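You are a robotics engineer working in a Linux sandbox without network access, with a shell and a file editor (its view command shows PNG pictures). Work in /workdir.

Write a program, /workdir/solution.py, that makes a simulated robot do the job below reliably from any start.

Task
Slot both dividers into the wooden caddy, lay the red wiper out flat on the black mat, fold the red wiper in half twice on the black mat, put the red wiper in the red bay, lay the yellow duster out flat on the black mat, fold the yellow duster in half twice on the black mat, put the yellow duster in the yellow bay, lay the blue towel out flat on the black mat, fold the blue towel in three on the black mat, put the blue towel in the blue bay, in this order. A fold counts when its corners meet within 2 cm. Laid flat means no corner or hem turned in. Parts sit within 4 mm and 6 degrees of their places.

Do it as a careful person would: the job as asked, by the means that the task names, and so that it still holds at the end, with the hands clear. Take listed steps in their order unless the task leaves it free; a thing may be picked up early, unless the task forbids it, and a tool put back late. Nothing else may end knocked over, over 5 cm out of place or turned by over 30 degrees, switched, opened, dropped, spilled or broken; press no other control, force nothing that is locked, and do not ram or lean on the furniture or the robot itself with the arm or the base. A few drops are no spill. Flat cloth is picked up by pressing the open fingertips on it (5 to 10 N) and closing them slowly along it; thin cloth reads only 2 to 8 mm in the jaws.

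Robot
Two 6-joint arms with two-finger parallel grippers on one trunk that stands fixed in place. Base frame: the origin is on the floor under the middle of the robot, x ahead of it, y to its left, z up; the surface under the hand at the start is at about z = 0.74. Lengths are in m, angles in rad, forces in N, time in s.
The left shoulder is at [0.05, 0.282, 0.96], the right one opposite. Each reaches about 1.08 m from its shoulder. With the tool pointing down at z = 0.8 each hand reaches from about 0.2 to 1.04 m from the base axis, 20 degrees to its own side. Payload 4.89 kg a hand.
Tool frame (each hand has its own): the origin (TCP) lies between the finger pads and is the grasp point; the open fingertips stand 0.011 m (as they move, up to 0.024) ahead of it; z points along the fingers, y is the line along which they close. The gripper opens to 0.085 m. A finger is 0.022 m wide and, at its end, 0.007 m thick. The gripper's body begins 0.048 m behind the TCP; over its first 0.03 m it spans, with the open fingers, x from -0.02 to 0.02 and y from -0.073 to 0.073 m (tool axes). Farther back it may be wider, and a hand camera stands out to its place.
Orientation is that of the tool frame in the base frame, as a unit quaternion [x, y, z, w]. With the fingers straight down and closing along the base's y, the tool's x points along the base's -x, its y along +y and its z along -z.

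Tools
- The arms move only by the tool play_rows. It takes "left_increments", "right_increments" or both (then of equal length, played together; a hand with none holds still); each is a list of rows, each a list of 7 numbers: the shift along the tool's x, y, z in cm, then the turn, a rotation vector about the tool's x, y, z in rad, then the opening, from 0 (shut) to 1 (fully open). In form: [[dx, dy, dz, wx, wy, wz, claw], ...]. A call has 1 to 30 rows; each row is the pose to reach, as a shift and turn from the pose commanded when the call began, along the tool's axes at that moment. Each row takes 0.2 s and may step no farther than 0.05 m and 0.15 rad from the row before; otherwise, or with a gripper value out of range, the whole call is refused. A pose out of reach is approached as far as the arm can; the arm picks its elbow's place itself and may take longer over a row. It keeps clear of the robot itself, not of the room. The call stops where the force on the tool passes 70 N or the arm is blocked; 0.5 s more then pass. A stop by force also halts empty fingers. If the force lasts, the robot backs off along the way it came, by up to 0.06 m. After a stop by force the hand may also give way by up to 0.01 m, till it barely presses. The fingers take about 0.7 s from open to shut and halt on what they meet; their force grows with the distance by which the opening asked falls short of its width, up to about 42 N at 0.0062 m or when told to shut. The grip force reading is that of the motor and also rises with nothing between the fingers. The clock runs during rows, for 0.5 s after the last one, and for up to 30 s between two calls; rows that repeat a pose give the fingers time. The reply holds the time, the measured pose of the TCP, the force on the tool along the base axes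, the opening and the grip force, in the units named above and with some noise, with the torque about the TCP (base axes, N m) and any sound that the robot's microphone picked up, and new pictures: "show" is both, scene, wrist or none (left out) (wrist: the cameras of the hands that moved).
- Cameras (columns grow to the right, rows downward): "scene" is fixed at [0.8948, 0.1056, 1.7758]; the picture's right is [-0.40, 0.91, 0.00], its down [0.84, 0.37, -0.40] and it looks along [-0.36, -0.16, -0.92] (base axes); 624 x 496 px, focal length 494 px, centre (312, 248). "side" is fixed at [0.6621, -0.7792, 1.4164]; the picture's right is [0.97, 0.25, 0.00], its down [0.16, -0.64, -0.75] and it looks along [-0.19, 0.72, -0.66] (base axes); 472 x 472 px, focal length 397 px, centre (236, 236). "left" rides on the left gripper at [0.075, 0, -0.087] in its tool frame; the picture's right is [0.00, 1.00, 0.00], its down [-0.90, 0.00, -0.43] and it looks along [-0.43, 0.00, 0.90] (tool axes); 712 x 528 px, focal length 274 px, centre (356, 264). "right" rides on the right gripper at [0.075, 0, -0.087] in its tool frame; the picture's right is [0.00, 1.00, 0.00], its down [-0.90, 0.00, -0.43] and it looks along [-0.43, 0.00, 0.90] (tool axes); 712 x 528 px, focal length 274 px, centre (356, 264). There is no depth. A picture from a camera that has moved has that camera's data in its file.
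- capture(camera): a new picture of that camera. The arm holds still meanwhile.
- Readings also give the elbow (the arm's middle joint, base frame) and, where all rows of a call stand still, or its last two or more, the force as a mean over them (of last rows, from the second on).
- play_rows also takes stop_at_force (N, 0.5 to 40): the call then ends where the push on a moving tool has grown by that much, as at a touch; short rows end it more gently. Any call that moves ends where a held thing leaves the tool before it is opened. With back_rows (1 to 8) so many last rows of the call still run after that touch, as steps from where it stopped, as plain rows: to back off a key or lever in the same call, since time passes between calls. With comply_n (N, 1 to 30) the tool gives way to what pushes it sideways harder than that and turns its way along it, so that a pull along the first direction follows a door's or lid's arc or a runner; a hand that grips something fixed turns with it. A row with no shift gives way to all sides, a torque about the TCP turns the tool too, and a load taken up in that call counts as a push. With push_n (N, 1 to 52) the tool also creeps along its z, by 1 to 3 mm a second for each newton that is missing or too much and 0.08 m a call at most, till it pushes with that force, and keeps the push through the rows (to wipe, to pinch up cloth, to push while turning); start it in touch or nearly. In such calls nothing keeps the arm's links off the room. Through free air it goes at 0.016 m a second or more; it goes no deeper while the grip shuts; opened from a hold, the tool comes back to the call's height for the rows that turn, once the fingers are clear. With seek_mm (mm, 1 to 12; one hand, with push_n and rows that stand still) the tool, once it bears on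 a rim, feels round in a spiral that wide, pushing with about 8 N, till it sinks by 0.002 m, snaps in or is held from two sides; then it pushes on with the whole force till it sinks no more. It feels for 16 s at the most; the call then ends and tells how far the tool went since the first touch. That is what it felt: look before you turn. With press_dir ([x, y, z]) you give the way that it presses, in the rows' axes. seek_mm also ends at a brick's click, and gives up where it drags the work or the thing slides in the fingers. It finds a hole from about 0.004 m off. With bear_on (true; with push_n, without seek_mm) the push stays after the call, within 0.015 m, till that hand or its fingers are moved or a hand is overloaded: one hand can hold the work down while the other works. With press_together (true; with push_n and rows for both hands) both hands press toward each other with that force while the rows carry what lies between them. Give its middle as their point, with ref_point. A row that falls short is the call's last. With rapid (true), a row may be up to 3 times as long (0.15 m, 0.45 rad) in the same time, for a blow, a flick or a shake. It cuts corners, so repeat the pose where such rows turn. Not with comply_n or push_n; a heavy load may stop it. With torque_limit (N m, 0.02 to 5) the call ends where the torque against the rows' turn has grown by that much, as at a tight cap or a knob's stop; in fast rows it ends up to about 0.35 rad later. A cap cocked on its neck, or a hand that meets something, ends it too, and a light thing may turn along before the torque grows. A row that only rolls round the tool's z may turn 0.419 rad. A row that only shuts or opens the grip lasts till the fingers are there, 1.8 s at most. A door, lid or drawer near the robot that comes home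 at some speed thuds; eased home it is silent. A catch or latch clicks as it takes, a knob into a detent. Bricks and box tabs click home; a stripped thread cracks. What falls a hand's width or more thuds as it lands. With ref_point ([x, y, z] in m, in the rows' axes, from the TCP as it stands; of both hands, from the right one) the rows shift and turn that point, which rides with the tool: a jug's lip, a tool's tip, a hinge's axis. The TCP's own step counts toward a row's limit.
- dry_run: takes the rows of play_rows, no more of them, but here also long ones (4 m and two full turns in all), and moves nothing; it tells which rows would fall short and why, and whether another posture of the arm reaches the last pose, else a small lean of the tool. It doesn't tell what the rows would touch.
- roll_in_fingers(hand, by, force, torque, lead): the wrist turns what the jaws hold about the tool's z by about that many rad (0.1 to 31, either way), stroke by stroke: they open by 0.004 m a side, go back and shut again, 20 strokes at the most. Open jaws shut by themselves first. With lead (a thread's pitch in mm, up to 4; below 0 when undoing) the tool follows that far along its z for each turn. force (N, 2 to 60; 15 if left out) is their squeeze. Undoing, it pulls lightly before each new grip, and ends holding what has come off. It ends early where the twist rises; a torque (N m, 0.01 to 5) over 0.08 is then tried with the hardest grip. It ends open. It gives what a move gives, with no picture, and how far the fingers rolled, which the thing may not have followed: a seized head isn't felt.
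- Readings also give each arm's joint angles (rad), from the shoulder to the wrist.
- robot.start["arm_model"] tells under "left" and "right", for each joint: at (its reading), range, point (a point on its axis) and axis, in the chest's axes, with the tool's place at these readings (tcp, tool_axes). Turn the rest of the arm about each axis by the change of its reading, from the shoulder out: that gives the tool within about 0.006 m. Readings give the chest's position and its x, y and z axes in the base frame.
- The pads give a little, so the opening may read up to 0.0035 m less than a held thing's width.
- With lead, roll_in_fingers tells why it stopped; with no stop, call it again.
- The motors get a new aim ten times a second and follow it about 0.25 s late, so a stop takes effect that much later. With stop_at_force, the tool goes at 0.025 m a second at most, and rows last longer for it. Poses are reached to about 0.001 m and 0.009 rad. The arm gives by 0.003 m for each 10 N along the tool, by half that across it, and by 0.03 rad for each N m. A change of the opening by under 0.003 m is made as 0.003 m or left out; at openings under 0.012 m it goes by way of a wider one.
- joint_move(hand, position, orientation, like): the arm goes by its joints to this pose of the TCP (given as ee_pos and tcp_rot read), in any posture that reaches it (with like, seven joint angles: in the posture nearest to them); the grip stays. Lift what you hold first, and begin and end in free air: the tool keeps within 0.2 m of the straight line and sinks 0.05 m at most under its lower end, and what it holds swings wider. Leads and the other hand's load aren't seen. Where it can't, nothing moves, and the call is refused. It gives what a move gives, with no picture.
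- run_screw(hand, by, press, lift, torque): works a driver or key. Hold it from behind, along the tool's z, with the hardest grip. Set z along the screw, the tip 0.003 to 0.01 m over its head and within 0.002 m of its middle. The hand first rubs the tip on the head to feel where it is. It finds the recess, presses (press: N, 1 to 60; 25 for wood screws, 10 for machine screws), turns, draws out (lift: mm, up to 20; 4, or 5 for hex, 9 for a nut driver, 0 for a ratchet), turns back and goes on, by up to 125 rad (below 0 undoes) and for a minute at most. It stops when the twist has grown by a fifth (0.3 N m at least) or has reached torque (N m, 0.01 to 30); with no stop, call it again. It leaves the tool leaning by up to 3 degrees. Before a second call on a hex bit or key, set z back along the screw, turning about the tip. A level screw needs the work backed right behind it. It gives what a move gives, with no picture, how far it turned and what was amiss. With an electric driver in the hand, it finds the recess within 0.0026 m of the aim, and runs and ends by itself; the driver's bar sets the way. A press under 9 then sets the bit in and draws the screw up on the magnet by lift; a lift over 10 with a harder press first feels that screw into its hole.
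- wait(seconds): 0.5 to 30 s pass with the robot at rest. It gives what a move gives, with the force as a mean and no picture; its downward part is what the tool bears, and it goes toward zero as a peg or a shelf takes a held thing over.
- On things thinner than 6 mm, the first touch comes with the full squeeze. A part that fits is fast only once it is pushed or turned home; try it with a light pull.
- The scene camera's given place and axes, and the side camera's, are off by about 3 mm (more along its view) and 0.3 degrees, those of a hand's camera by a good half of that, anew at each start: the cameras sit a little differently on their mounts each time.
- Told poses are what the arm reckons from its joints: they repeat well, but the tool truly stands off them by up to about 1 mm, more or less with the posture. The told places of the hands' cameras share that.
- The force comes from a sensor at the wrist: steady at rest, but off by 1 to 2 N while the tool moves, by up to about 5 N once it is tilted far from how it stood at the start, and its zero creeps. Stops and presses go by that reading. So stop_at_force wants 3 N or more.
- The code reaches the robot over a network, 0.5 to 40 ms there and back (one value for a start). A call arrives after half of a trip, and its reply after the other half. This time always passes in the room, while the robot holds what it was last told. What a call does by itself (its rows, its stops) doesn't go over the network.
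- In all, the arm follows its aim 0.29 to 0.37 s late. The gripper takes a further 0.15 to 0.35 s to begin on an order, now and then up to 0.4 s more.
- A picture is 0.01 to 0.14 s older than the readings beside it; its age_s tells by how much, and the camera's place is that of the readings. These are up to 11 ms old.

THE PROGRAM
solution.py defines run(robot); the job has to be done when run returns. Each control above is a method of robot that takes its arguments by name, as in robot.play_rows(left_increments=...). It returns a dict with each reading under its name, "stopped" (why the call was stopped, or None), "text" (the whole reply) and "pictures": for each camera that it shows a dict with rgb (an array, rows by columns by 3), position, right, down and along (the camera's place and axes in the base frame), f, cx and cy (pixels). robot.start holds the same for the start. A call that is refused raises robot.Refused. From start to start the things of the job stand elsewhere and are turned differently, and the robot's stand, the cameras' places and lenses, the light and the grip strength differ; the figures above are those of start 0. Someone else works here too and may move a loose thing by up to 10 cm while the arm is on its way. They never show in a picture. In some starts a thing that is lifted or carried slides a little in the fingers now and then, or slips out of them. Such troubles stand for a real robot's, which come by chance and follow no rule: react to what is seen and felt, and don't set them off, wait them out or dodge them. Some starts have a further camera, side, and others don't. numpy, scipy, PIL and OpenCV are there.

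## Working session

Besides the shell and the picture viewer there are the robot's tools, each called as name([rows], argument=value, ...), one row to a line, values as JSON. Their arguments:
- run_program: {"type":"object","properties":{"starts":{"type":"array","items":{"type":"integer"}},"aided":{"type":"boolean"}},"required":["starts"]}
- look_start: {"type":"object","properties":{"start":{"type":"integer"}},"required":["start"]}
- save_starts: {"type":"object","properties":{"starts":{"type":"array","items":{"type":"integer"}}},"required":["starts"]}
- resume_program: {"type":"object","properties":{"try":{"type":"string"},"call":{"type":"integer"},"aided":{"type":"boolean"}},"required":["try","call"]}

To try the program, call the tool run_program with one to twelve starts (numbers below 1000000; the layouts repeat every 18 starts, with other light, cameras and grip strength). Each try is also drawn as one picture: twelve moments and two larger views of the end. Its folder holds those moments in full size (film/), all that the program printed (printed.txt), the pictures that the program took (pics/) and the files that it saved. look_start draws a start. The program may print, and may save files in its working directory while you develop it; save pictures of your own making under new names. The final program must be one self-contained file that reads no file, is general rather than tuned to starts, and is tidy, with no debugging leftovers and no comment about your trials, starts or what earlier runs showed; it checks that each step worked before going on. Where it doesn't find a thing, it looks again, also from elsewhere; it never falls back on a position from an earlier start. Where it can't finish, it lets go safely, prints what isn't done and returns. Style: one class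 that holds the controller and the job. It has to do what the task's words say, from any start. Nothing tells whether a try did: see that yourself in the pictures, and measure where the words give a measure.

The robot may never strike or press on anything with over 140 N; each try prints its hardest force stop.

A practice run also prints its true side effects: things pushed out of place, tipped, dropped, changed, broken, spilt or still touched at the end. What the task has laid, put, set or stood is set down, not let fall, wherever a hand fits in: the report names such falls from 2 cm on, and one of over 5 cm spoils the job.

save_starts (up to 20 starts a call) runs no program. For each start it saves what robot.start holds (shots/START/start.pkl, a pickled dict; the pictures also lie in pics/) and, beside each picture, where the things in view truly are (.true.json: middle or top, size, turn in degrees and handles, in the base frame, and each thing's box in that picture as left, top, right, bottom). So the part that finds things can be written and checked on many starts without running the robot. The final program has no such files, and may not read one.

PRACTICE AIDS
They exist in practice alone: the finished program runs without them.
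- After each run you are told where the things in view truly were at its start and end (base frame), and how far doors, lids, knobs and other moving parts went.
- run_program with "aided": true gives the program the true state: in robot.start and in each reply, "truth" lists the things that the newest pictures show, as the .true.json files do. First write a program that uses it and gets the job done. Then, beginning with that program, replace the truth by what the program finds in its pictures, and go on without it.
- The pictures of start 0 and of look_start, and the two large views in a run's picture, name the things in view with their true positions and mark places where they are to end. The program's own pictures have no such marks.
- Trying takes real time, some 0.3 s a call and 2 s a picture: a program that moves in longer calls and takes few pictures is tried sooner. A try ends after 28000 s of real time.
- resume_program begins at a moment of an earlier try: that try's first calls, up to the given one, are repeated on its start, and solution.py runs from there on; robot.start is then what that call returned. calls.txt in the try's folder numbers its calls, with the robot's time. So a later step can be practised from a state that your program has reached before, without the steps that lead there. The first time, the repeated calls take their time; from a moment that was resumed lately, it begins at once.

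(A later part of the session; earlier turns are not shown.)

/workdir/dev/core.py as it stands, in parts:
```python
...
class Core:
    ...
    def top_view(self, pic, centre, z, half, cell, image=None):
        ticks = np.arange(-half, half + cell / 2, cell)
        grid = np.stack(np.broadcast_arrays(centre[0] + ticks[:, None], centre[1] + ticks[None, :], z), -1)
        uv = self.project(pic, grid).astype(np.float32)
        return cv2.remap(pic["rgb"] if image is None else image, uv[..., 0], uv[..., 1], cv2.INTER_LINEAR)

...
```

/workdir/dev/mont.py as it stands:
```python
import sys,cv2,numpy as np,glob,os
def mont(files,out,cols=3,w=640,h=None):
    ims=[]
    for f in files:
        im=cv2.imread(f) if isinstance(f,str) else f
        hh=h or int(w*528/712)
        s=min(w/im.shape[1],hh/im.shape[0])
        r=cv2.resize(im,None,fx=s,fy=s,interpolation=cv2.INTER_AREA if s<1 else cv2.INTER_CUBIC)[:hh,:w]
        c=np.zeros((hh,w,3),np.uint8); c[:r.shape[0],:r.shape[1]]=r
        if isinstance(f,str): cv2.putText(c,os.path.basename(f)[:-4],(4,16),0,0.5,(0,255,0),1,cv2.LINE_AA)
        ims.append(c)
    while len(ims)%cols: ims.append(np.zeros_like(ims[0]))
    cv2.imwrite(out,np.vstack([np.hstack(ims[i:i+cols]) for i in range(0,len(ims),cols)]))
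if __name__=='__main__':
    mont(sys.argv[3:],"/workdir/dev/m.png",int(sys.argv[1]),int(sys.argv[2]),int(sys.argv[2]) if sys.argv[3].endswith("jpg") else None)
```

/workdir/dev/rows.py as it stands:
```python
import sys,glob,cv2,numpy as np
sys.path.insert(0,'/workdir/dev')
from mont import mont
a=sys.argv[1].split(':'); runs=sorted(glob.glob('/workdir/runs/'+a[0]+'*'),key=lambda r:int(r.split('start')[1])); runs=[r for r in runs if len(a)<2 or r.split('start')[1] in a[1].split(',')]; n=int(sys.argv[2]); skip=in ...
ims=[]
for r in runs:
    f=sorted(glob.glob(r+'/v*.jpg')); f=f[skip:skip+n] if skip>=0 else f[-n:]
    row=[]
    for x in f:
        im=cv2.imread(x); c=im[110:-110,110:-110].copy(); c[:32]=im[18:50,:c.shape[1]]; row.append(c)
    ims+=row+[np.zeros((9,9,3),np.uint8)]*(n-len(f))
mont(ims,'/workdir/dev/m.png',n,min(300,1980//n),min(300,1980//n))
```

run_program(starts=[1,2,3,4,5], aided=true)

```text
start 1: the program ran to its end; ended at 83 s after 40 calls; force stops 0; side effects: wp duster is still touched; picture: runs/013_start1/film.png
truly, at the start (base frame, m): long divider middle [0.806, -0.235, 0.772], turned -95.0 degrees; short divider middle [0.766, -0.232, 0.772], turned -95.0 degrees; red wiper middle [0.73, -0.007, 0.757], its own corners [[0.682, 0.086, 0.741], [0.691, -0.011, 0.741], [0.792, -0.046, 0.741], [0.757, 0.059, 0.741]], 25% lying open; black mat top [0.462, 0.025, 0.744], turned -90.0 degrees; red bay top [0.422, -0.255, 0.746], turned -90.0 degrees; yellow duster middle [0.959, 0.036, 0.754], its own corners [[0.949, 0.148, 0.745], [0.959, 0.052, 0.741], [0.945, -0.09, 0.741], [1.03, 0.049, 0.741]], 26% lying open; yellow bay top [0.612, -0.255, 0.746], turned -90.0 degrees; blue towel middle [0.72, 0.284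, 0.754], its own corners [[0.732, 0.382, 0.741], [0.773, 0.289, 0.741], [0.73, 0.195, 0.741], [0.595, 0.231, 0.741]], 33% lying open; blue bay top [0.517, -0.41, 0.746], turned -90.0 degrees; wooden caddy middle [0.517, -0.325, 0.762], turned -90.0 degrees; divider rest middle [0.786, -0.234, 0.752], turned -95.0 degrees
truly, at the end (base frame, m): long divider middle [0.806, -0.235, 0.772], turned -95.0 degrees; short divider middle [0.766, -0.232, 0.772], turned -95.0 degrees; red wiper middle [0.727, -0.007, 0.755], its own corners [[0.679, 0.086, 0.741], [0.691, -0.012, 0.741], [0.792, -0.046, 0.741], [0.764, 0.057, 0.741]], 24% lying open; black mat top [0.462, 0.025, 0.744], turned -90.0 degrees; red bay top [0.422, -0.255, 0.746], turned -90.0 degrees; yellow duster middle [0.448, 0.076, 0.763], its own corners [[0.5, 0.073, 0.745], [0.448, 0.057, 0.75], [0.439, 0.224, 0.772], [0.41, -0.005, 0.751]], 27% lying open; yellow bay top [0.612, -0.255, 0.746], turned -90.0 degrees; blue towel middle [0.72, 0.284, 0.754], its own corners [[0.732, 0.382, 0.741], [0.773, 0.289, 0.741], [0.73, 0.195, 0.741], [0.595, 0.231, 0.741]], 33% lying open; blue bay top [0.517, -0.41, 0.746], turned -90.0 degrees; red scrap tray middle [0.677, 0.465, 0.756], turned -90.0 degrees; wooden caddy middle [0.517, -0.325, 0.762], turned -90.0 degrees; blue impeller middle [0.627, 0.59, 0.758], turned -78.0 degrees

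start 2: the program crashed; ended at 59 s after 22 calls; force stops 0; side effects: wp towel is still touched; picture: runs/013_start2/film.png
truly, at the start (base frame, m): long divider middle [0.865, -0.258, 0.772], turned -88.0 degrees; short divider middle [0.825, -0.259, 0.772], turned -88.0 degrees; red wiper middle [0.769, 0.092, 0.758], its own corners [[0.74, 0.187, 0.756], [0.711, 0.093, 0.741], [0.817, 0.056, 0.741], [0.773, 0.172, 0.741]], 27% lying open; black mat top [0.512, 0.075, 0.744], turned -90.0 degrees; red bay top [0.472, -0.205, 0.746], turned -90.0 degrees; yellow duster middle [0.967, 0.114, 0.754], its own corners [[0.963, 0.228, 0.741], [0.952, 0.137, 0.74], [0.959, -0.035, 0.741], [0.984, 0.149, 0.75]], 25% lying open; yellow bay top [0.662, -0.205, 0.746], turned -90.0 degrees; blue towel middle [0.684, 0.349, 0.756], its own corners [[0.716, 0.425, 0.741], [0.714, 0.32, 0.741], [0.681, 0.248, 0.741], [0.562, 0.387, 0.742]], 35% lying open; blue bay top [0.567, -0.36, 0.746], turned -90.0 degrees; wooden caddy middle [0.567, -0.275, 0.762], turned -90.0 degrees; red scrap tray middle [0.727, 0.515, 0.756], turned -90.0 degrees; divider rest middle [0.845, -0.259, 0.752], turned -88.0 degrees; blue impeller middle [0.677, 0.64, 0.758], turned -78.0 degrees
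truly, at the end (base frame, m): long divider middle [0.865, -0.258, 0.772], turned -88.0 degrees; short divider middle [0.825, -0.259, 0.772], turned -88.0 degrees; red wiper middle [0.769, 0.092, 0.758], its own corners [[0.74, 0.187, 0.756], [0.711, 0.093, 0.741], [0.817, 0.056, 0.741], [0.773, 0.172, 0.741]], 27% lying open; black mat top [0.512, 0.075, 0.744], turned -90.0 degrees; red bay top [0.472, -0.205, 0.746], turned -90.0 degrees; yellow duster middle [0.967, 0.114, 0.754], its own corners [[0.963, 0.228, 0.741], [0.952, 0.137, 0.74], [0.959, -0.035, 0.741], [0.984, 0.149, 0.75]], 25% lying open; yellow bay top [0.662, -0.205, 0.746], turned -90.0 degrees; blue towel middle [0.525, 0.141, 0.76], its own corners [[0.56, -0.022, 0.745], [0.472, 0.102, 0.76], [0.454, 0.259, 0.787], [0.488, 0.102, 0.77]], 34% lying open; blue bay top [0.567, -0.36, 0.746], turned -90.0 degrees; wooden caddy middle [0.567, -0.275, 0.762], turned -90.0 degrees; red scrap tray middle [0.727, 0.515, 0.756], turned -90.0 degrees; blue impeller middle [0.677, 0.64, 0.758], turned -78.0 degrees; short stitching lock middle [0.722, -0.59, 0.748], turned -96.0 degrees
Traceback (most recent call last):
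  File "solution.py", line 533, in run
    up(-0.17,a); s.move({h:[P(-0.02,0.28,a),P(0.19,0.04,a),P(0.22,0.03,a)]},step=0.04); see(f'slow{a}')
                 ~~~~~~^^^^^^^^^^^^^^^^^^^^^^^^^^^^^^^^^^^^^^^^^^^^^^^^^^^^^^^^^^^^^^^
  File "solution.py", line 124, in move
    return self.play(paths, **options)
           ~~~~~~~~~^^^^^^^^^^^^^^^^^^
  File "solution.py", line 85, in play
    reply = self.robot.play_rows(**rows, **options)
  File "solution.py", line 215, in call
    try: rep=getattr(s.r,name)(**kw)
             ~~~~~~~~~~~~~~~~~^^^^^^
Refused: row 1 steps farther than a row can; nothing moved

start 3: the program ran to its end; ended at 82 s after 40 calls; force stops 0; side effects: wp wiper is still touched; picture: runs/013_start3/film.png
truly, at the start (base frame, m): long divider middle [0.759, -0.328, 0.772], turned -72.0 degrees; short divider middle [0.721, -0.34, 0.772], turned -72.0 degrees; red wiper middle [0.678, 0.01, 0.754], its own corners [[0.61, 0.095, 0.741], [0.616, 0.013, 0.741], [0.701, -0.025, 0.741], [0.677, 0.074, 0.745]], 30% lying open; black mat top [0.412, 0.025, 0.744], turned -90.0 degrees; red bay top [0.372, -0.255, 0.746], turned -90.0 degrees; yellow duster middle [0.821, 0.035, 0.753], its own corners [[0.815, 0.149, 0.743], [0.803, 0.058, 0.74], [0.768, -0.093, 0.741], [0.904, 0.06, 0.741]], 32% lying open; yellow bay top [0.562, -0.255, 0.746], turned -90.0 degrees; blue towel middle [0.629, 0.283, 0.758], its own corners [[0.653, 0.384, 0.741], [0.683, 0.272, 0.741], [0.654, 0.191, 0.741], [0.504, 0.235, 0.741]], 33% lying open; blue bay top [0.467, -0.41, 0.746], turned -90.0 degrees; wooden caddy middle [0.467, -0.325, 0.762], turned -90.0 degrees; divider rest middle [0.74, -0.334, 0.752], turned -72.0 degrees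; red scrap tray middle [0.627, 0.465, 0.756], turned -90.0 degrees
truly, at the end (base frame, m): long divider middle [0.759, -0.328, 0.772], turned -72.0 degrees; short divider middle [0.721, -0.34, 0.772], turned -72.0 degrees; red wiper middle [0.394, 0.089, 0.766], its own corners [[0.386, 0.225, 0.8], [0.459, 0.109, 0.747], [0.398, 0.07, 0.745], [0.434, 0.007, 0.77]], 26% lying open; black mat top [0.412, 0.025, 0.744], turned -90.0 degrees; red bay top [0.372, -0.255, 0.746], turned -90.0 degrees; yellow duster middle [0.821, 0.035, 0.753], its own corners [[0.815, 0.149, 0.743], [0.803, 0.058, 0.74], [0.768, -0.093, 0.741], [0.904, 0.06, 0.741]], 32% lying open; yellow bay top [0.562, -0.255, 0.746], turned -90.0 degrees; blue towel middle [0.629, 0.283, 0.758], its own corners [[0.653, 0.384, 0.741], [0.683, 0.272, 0.741], [0.654, 0.191, 0.741], [0.504, 0.235, 0.741]], 33% lying open; blue bay top [0.467, -0.41, 0.746], turned -90.0 degrees; red scrap tray middle [0.627, 0.465, 0.756], turned -90.0 degrees; wooden caddy middle [0.467, -0.325, 0.762], turned -90.0 degrees; blue impeller middle [0.577, 0.59, 0.758], turned -78.0 degrees

start 4: the program ran to its end; ended at 83 s after 40 calls; force stops 0; side effects: wp duster is still touched; picture: runs/013_start4/film.png
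truly, at the start (base frame, m): long divider middle [0.807, -0.296, 0.772], turned -84.0 degrees; short divider middle [0.767, -0.3, 0.772], turned -84.0 degrees; red wiper middle [0.713, 0.046, 0.756], its own corners [[0.658, 0.137, 0.741], [0.666, 0.048, 0.741], [0.756, 0.022, 0.741], [0.737, 0.111, 0.743]], 22% lying open; black mat top [0.462, 0.025, 0.744], turned -90.0 degrees; red bay top [0.422, -0.255, 0.746], turned -90.0 degrees; yellow duster middle [0.926, 0.032, 0.754], its own corners [[0.902, 0.147, 0.741], [0.901, 0.059, 0.741], [0.915, -0.089, 0.741], [1.004, 0.055, 0.741]], 30% lying open; yellow bay top [0.612, -0.255, 0.746], turned -90.0 degrees; blue towel middle [0.677, 0.297, 0.757], its own corners [[0.746, 0.383, 0.741], [0.731, 0.27, 0.741], [0.674, 0.212, 0.741], [0.557, 0.255, 0.741]], 30% lying open; blue bay top [0.517, -0.41, 0.746], turned -90.0 degrees; divider rest middle [0.787, -0.298, 0.752], turned -84.0 degrees; wooden caddy middle [0.517, -0.325, 0.762], turned -90.0 degrees; short stitching lock middle [0.672, -0.64, 0.748], turned -96.0 degrees; long stitching lock middle [0.802, -0.64, 0.748], turned -87.0 degrees; long stitching lock middle [0.672, -0.69, 0.748], turned -90.0 degrees; medium stitching lock middle [0.802, -0.69, 0.748], turned -93.0 degrees
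truly, at the end (base frame, m): long divider middle [0.807, -0.296, 0.772], turned -84.0 degrees; short divider middle [0.767, -0.3, 0.772], turned -84.0 degrees; red wiper middle [0.712, 0.046, 0.755], its own corners [[0.657, 0.137, 0.742], [0.666, 0.048, 0.741], [0.747, 0.014, 0.741], [0.737, 0.11, 0.743]], 22% lying open; black mat top [0.462, 0.025, 0.744], turned -90.0 degrees; red bay top [0.422, -0.255, 0.746], turned -90.0 degrees; yellow duster middle [0.438, 0.122, 0.758], its own corners [[0.463, 0.121, 0.75], [0.473, 0.02, 0.745], [0.433, 0.026, 0.759], [0.464, 0.186, 0.767]], 26% lying open; yellow bay top [0.612, -0.255, 0.746], turned -90.0 degrees; blue towel middle [0.677, 0.297, 0.757], its own corners [[0.746, 0.383, 0.741], [0.731, 0.27, 0.741], [0.674, 0.212, 0.741], [0.557, 0.255, 0.741]], 30% lying open; blue bay top [0.517, -0.41, 0.746], turned -90.0 degrees; red scrap tray middle [0.677, 0.465, 0.756], turned -90.0 degrees; wooden caddy middle [0.517, -0.325, 0.762], turned -90.0 degrees; blue impeller middle [0.627, 0.59, 0.758], turned -78.0 degrees

start 5: the program ran to its end; ended at 103 s after 43 calls; force stops 0; side effects: wp towel is still touched; picture: runs/013_start5/film.png
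truly, at the start (base frame, m): long divider middle [0.761, -0.22, 0.772], turned -88.0 degrees; short divider middle [0.721, -0.221, 0.772], turned -88.0 degrees; red wiper middle [0.653, 0.142, 0.754], its own corners [[0.596, 0.221, 0.741], [0.612, 0.161, 0.741], [0.692, 0.138, 0.763], [0.605, 0.202, 0.748]], 25% lying open; black mat top [0.412, 0.125, 0.744], turned -90.0 degrees; red bay top [0.372, -0.155, 0.746], turned -90.0 degrees; yellow duster middle [0.87, 0.131, 0.754], its own corners [[0.867, 0.245, 0.743], [0.844, 0.157, 0.74], [0.877, -0.004, 0.741], [0.867, 0.17, 0.76]], 21% lying open; yellow bay top [0.562, -0.155, 0.746], turned -90.0 degrees; blue towel middle [0.619, 0.416, 0.759], its own corners [[0.63, 0.484, 0.744], [0.669, 0.4, 0.741], [0.603, 0.33, 0.741], [0.506, 0.376, 0.741]], 27% lying open; blue bay top [0.467, -0.31, 0.746], turned -90.0 degrees; divider rest middle [0.741, -0.221, 0.752], turned -88.0 degrees; wooden caddy middle [0.467, -0.225, 0.762], turned -90.0 degrees; red scrap tray middle [0.627, 0.565, 0.756], turned -90.0 degrees
truly, at the end (base frame, m): long divider middle [0.761, -0.22, 0.772], turned -88.0 degrees; short divider middle [0.721, -0.221, 0.772], turned -88.0 degrees; red wiper middle [0.653, 0.142, 0.754], its own corners [[0.596, 0.221, 0.741], [0.612, 0.161, 0.741], [0.692, 0.138, 0.763], [0.605, 0.202, 0.748]], 25% lying open; black mat top [0.412, 0.125, 0.744], turned -90.0 degrees; red bay top [0.372, -0.156, 0.746], turned -90.0 degrees; yellow duster middle [0.87, 0.131, 0.754], its own corners [[0.867, 0.245, 0.743], [0.844, 0.157, 0.74], [0.877, -0.004, 0.741], [0.867, 0.17, 0.76]], 21% lying open; yellow bay top [0.562, -0.156, 0.746], turned -90.0 degrees; blue towel middle [0.42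, 0.241, 0.762], its own corners [[0.428, 0.214, 0.746], [0.447, 0.136, 0.749], [0.46, 0.181, 0.751], [0.389, 0.287, 0.768]], 29% lying open; blue bay top [0.467, -0.311, 0.746], turned -90.0 degrees; red scrap tray middle [0.627, 0.565, 0.756], turned -90.0 degrees; wooden caddy middle [0.467, -0.225, 0.762], turned -90.0 degrees; blue impeller middle [0.577, 0.69, 0.758], turned -78.0 degrees
```

```bash
cd /workdir; grep -E "hang|STOP|TXT" runs/013*/log.txt | cut -c10-200; python dev/rows.py '013' 9 0
```

```text
start1/log.txt:  * hang [[0.044, -0.014, -0.355], [0.046, 0.009, -0.233], [-0.008, 0.029, -0.026], [-0.047, 0.009, -0.265]]
start1/log.txt:  * hang [[-0.001, 0.05, -0.357], [-0.014, 0.045, -0.236], [-0.027, -0.008, -0.028], [0.01, -0.045, -0.266]]
start2/log.txt:  * hang [[-0.045, -0.047, -0.342], [0.006, 0.023, -0.256], [-0.004, 0.034, -0.028], [-0.015, 0.018, -0.223]]
start2/log.txt:  * hang [[0.047, -0.039, -0.343], [-0.022, 0.005, -0.256], [-0.037, 0.003, -0.029], [-0.017, -0.016, -0.223]]
start2/log.txt:#21 59.0  | L [0.4924, 0.2564, 0.8161] F[0.1, 0.2, 0.3] o2.4 g23.0 j6 -3.06 TXT left hand out of reach, approached as far as the arm can: row 13 (row 13: joint 6 at its end (1 
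start3/log.txt:  * hang [[-0.004, 0.035, -0.011], [-0.016, -0.018, -0.09], [-0.001, -0.038, -0.26], [0.06, 0.003, -0.144]]
start3/log.txt:  * hang [[-0.031, -0.009, -0.01], [0.007, -0.009, -0.12], [0.023, -0.0, -0.279], [0.019, 0.068, -0.162]]
start4/log.txt:  * hang [[0.023, 0.022, -0.192], [0.015, 0.029, -0.295], [-0.011, -0.035, -0.239], [0.017, 0.005, -0.053]]
start4/log.txt:  * hang [[-0.031, 0.024, -0.191], [-0.037, 0.018, -0.294], [0.031, -0.002, -0.24], [-0.006, 0.015, -0.054]]
start5/log.txt:  * hang [[0.014, 0.006, -0.225], [0.043, -0.018, -0.332], [-0.011, 0.05, -0.208], [0.002, 0.012, -0.039]]
start5/log.txt:  * hang [[-0.006, 0.017, -0.227], [0.024, 0.044, -0.333], [-0.049, -0.01, -0.206], [-0.01, 0.002, -0.04]]
start5/log.txt:#36 85.1 {'rapid': True} | L [0.3927, 0.2606, 0.8846] F[0.2, -0.4, -0.5] o2.3 g16.3 j6 -3.061 TXT left hand out of reach, approached as far as the arm can: row 5 (row 5: joint 
start5/log.txt:#41 101.1  | L [0.3917, 0.2968, 0.8086] F[0.0, 0.1, 0.2] o2.3 g16.9 j6 3.063 TXT left hand out of reach, approached as far as the arm can: row 21 (row 21: joint 6 at its end (1
```

View /workdir/dev/m.png

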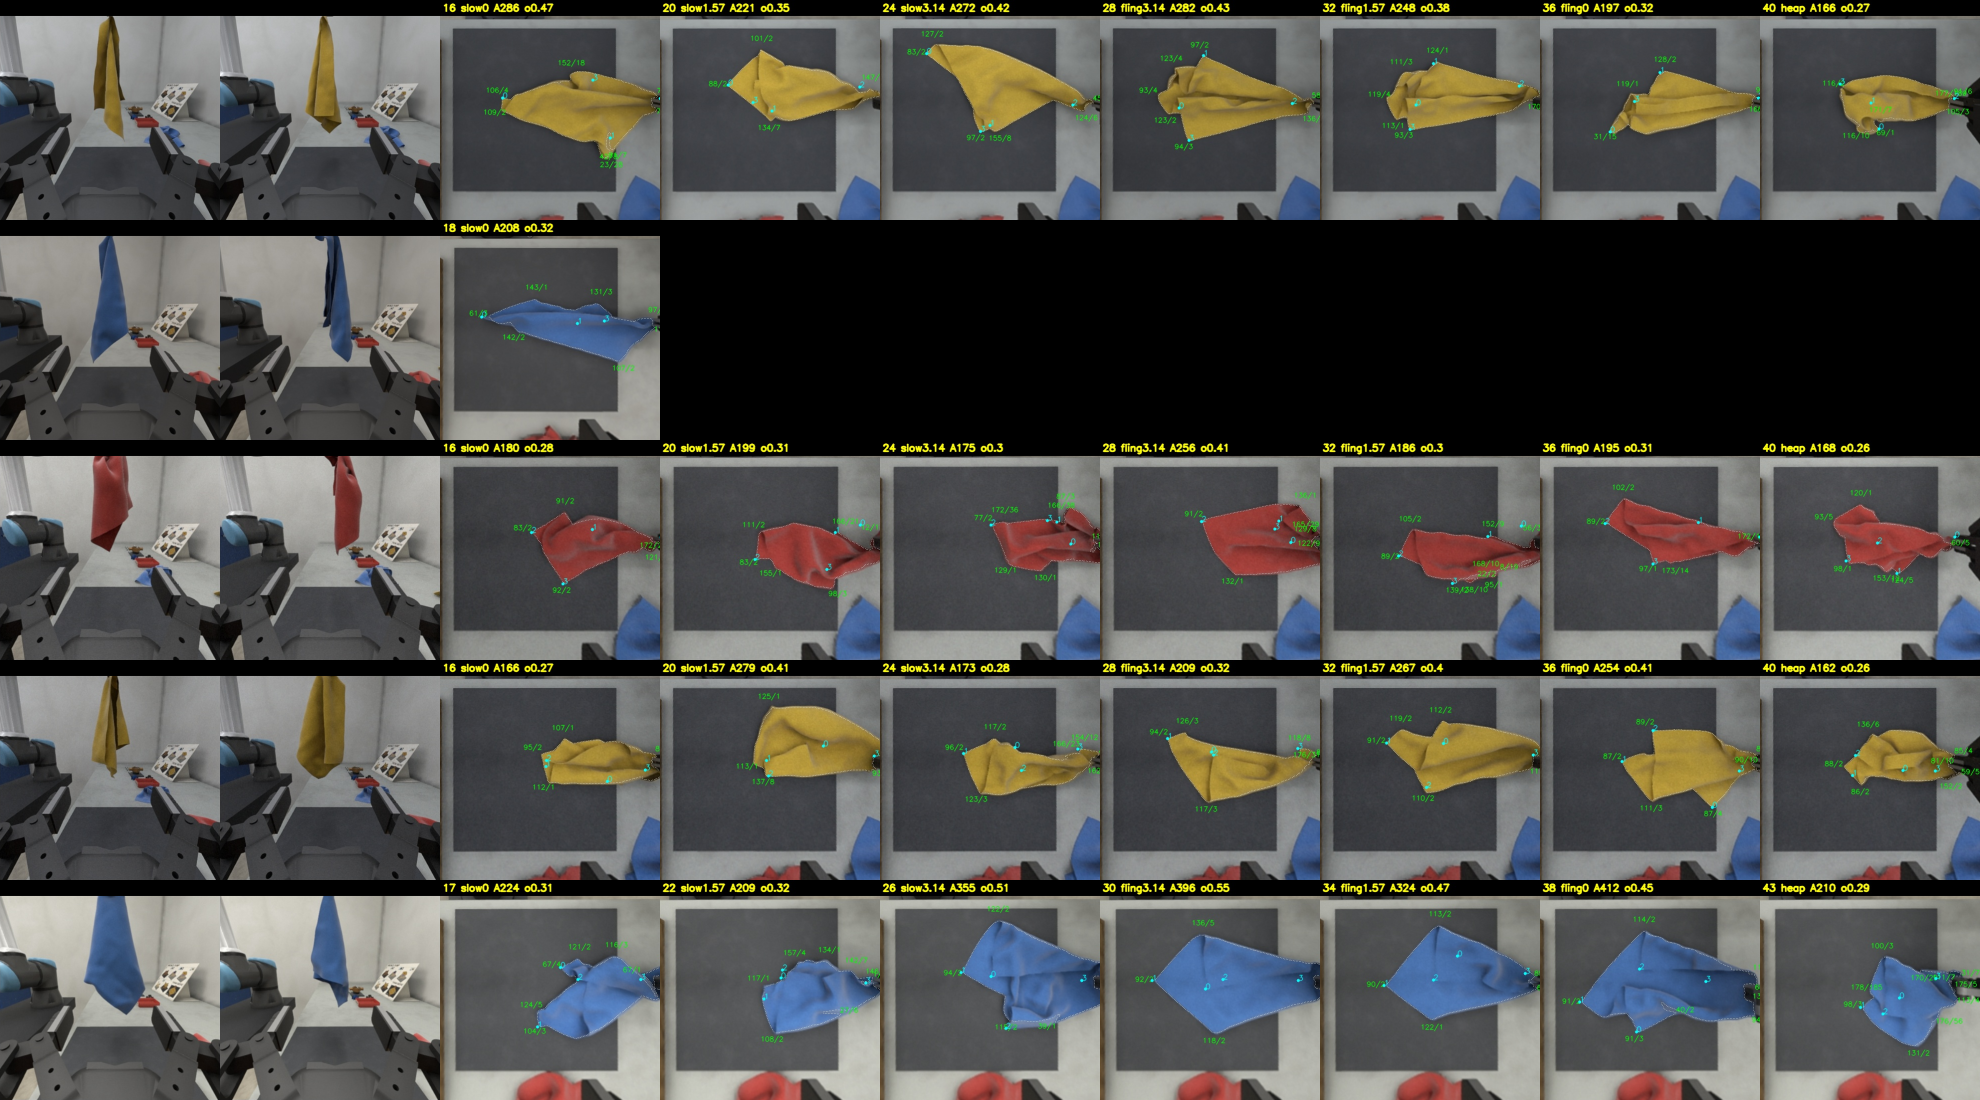

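```bash
cd /workdir
cat > dev/zoom.py <<'E'
import sys,pickle,cv2,numpy as np,glob
sys.path.insert(0,'/workdir/dev')
from mont import mont
from core import Core
C=Core.__new__(Core)
def ld(f):
    d=pickle.load(open(f,'rb')); p=d['pic']; p['rgb']=cv2.imdecode(p['rgb'],1); return p,{t['name']:t for t in d['truth'] or []}
if __name__=='__main__':
    ims=[]
    for a in sys.argv[2:]:
        run,n,name=a.split(':'); p,T=ld(glob.glob(f'/workdir/runs/{run}/c{int(n):03d}_*.pkl')[0]); t=[v for k,v in T.items() if k.startswith(name) and 'own_corners' in v][0]
        cen=np.array(t['centre']); im=C.top_view(p,cen,0.7455,0.17,0.0005)[...,::-1].copy()
        for i,q in enumerate(t['own_corners']):
            P=tuple(int(x) for x in ((np.array(q[:2])-cen[:2]+0.17)/0.0005)[::-1]); cv2.circle(im,P,2,(255,255,0),-1); cv2.putText(im,f'{i} {q[2]}',P,0,0.5,(255,255,255),1)
        ims.append(im)
    mont(ims,'/workdir/dev/m.png',int(sys.argv[1]),660,660)
E
python dev/zoom.py 3 012_start5:30:blue 012_start1:49:yellow 012_start5:41:blue
```

```text
(no output)
```

View /workdir/dev/m.png

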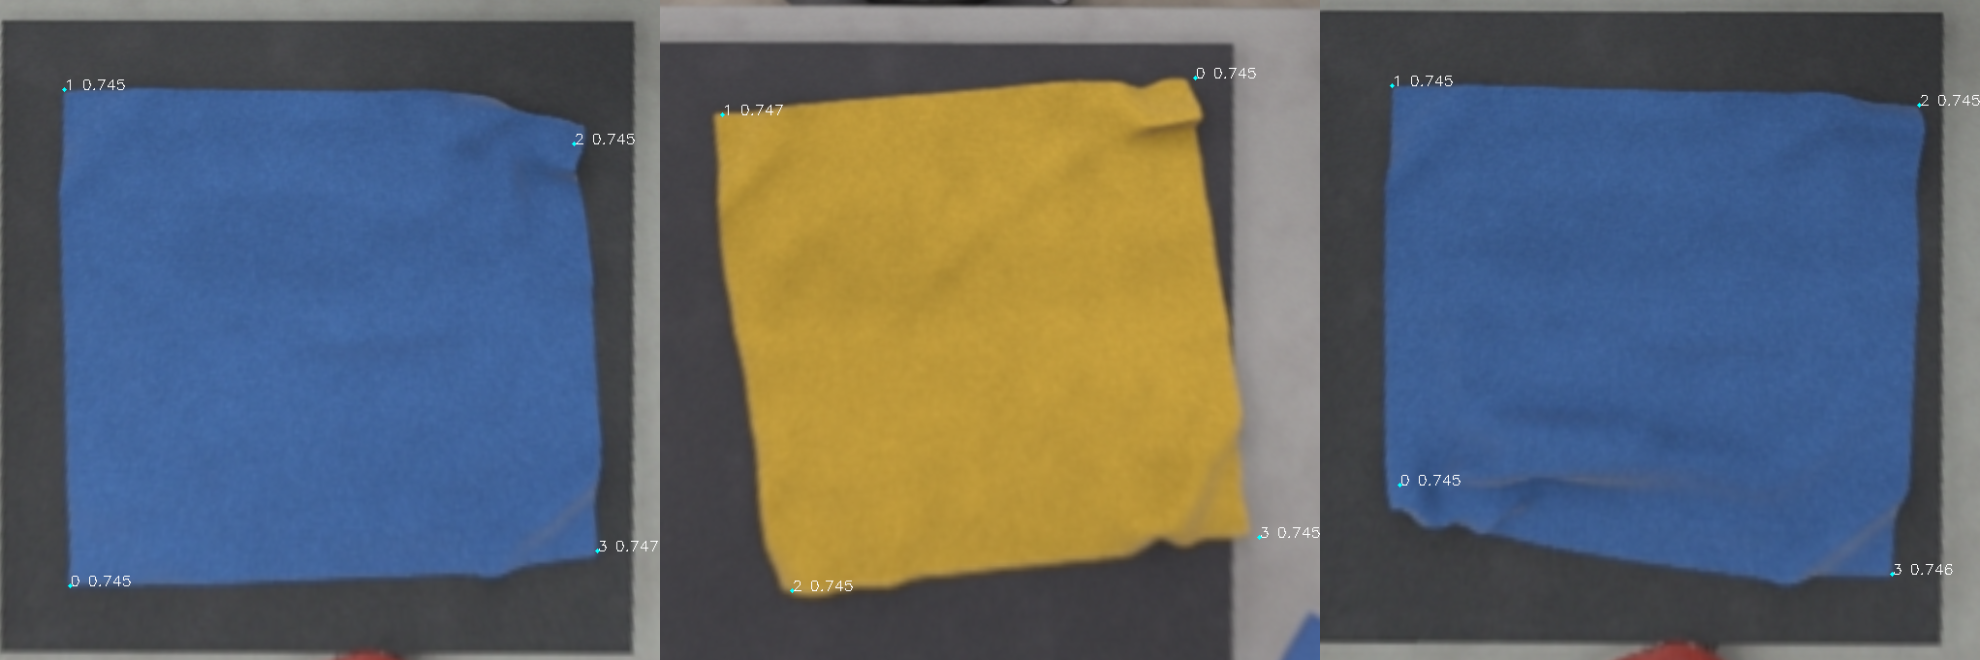

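```bash
cd /workdir && ls && ls dev && wc -l dev/*.py
```

```text
dev
pics
runs
shots
solution.py
start0
base.py
core.py
dbg.py
e1.py
e10.py
e11.py
e12.py
e2.py
e3.py
e4.py
e5.py
e6.py
e7.py
e8.py
e9.py
m.png
m2.png
m_scene0.png
m_scene1.png
m_scene2.png
mont.py
rows.py
show.py
x1.py
x2.py
x3.py
x4.py
zoom.py
   83 dev/base.py
  201 dev/core.py
   53 dev/dbg.py
   15 dev/e1.py
   29 dev/e10.py
    4 dev/e11.py
   29 dev/e12.py
   20 dev/e2.py
   23 dev/e3.py
   19 dev/e4.py
   21 dev/e5.py
   14 dev/e6.py
    4 dev/e7.py
   29 dev/e8.py
    5 dev/e9.py
   15 dev/mont.py
   12 dev/rows.py
   19 dev/show.py
   65 dev/x1.py
  127 dev/x2.py
   97 dev/x3.py
  126 dev/x4.py
   16 dev/zoom.py
 1026 total
```

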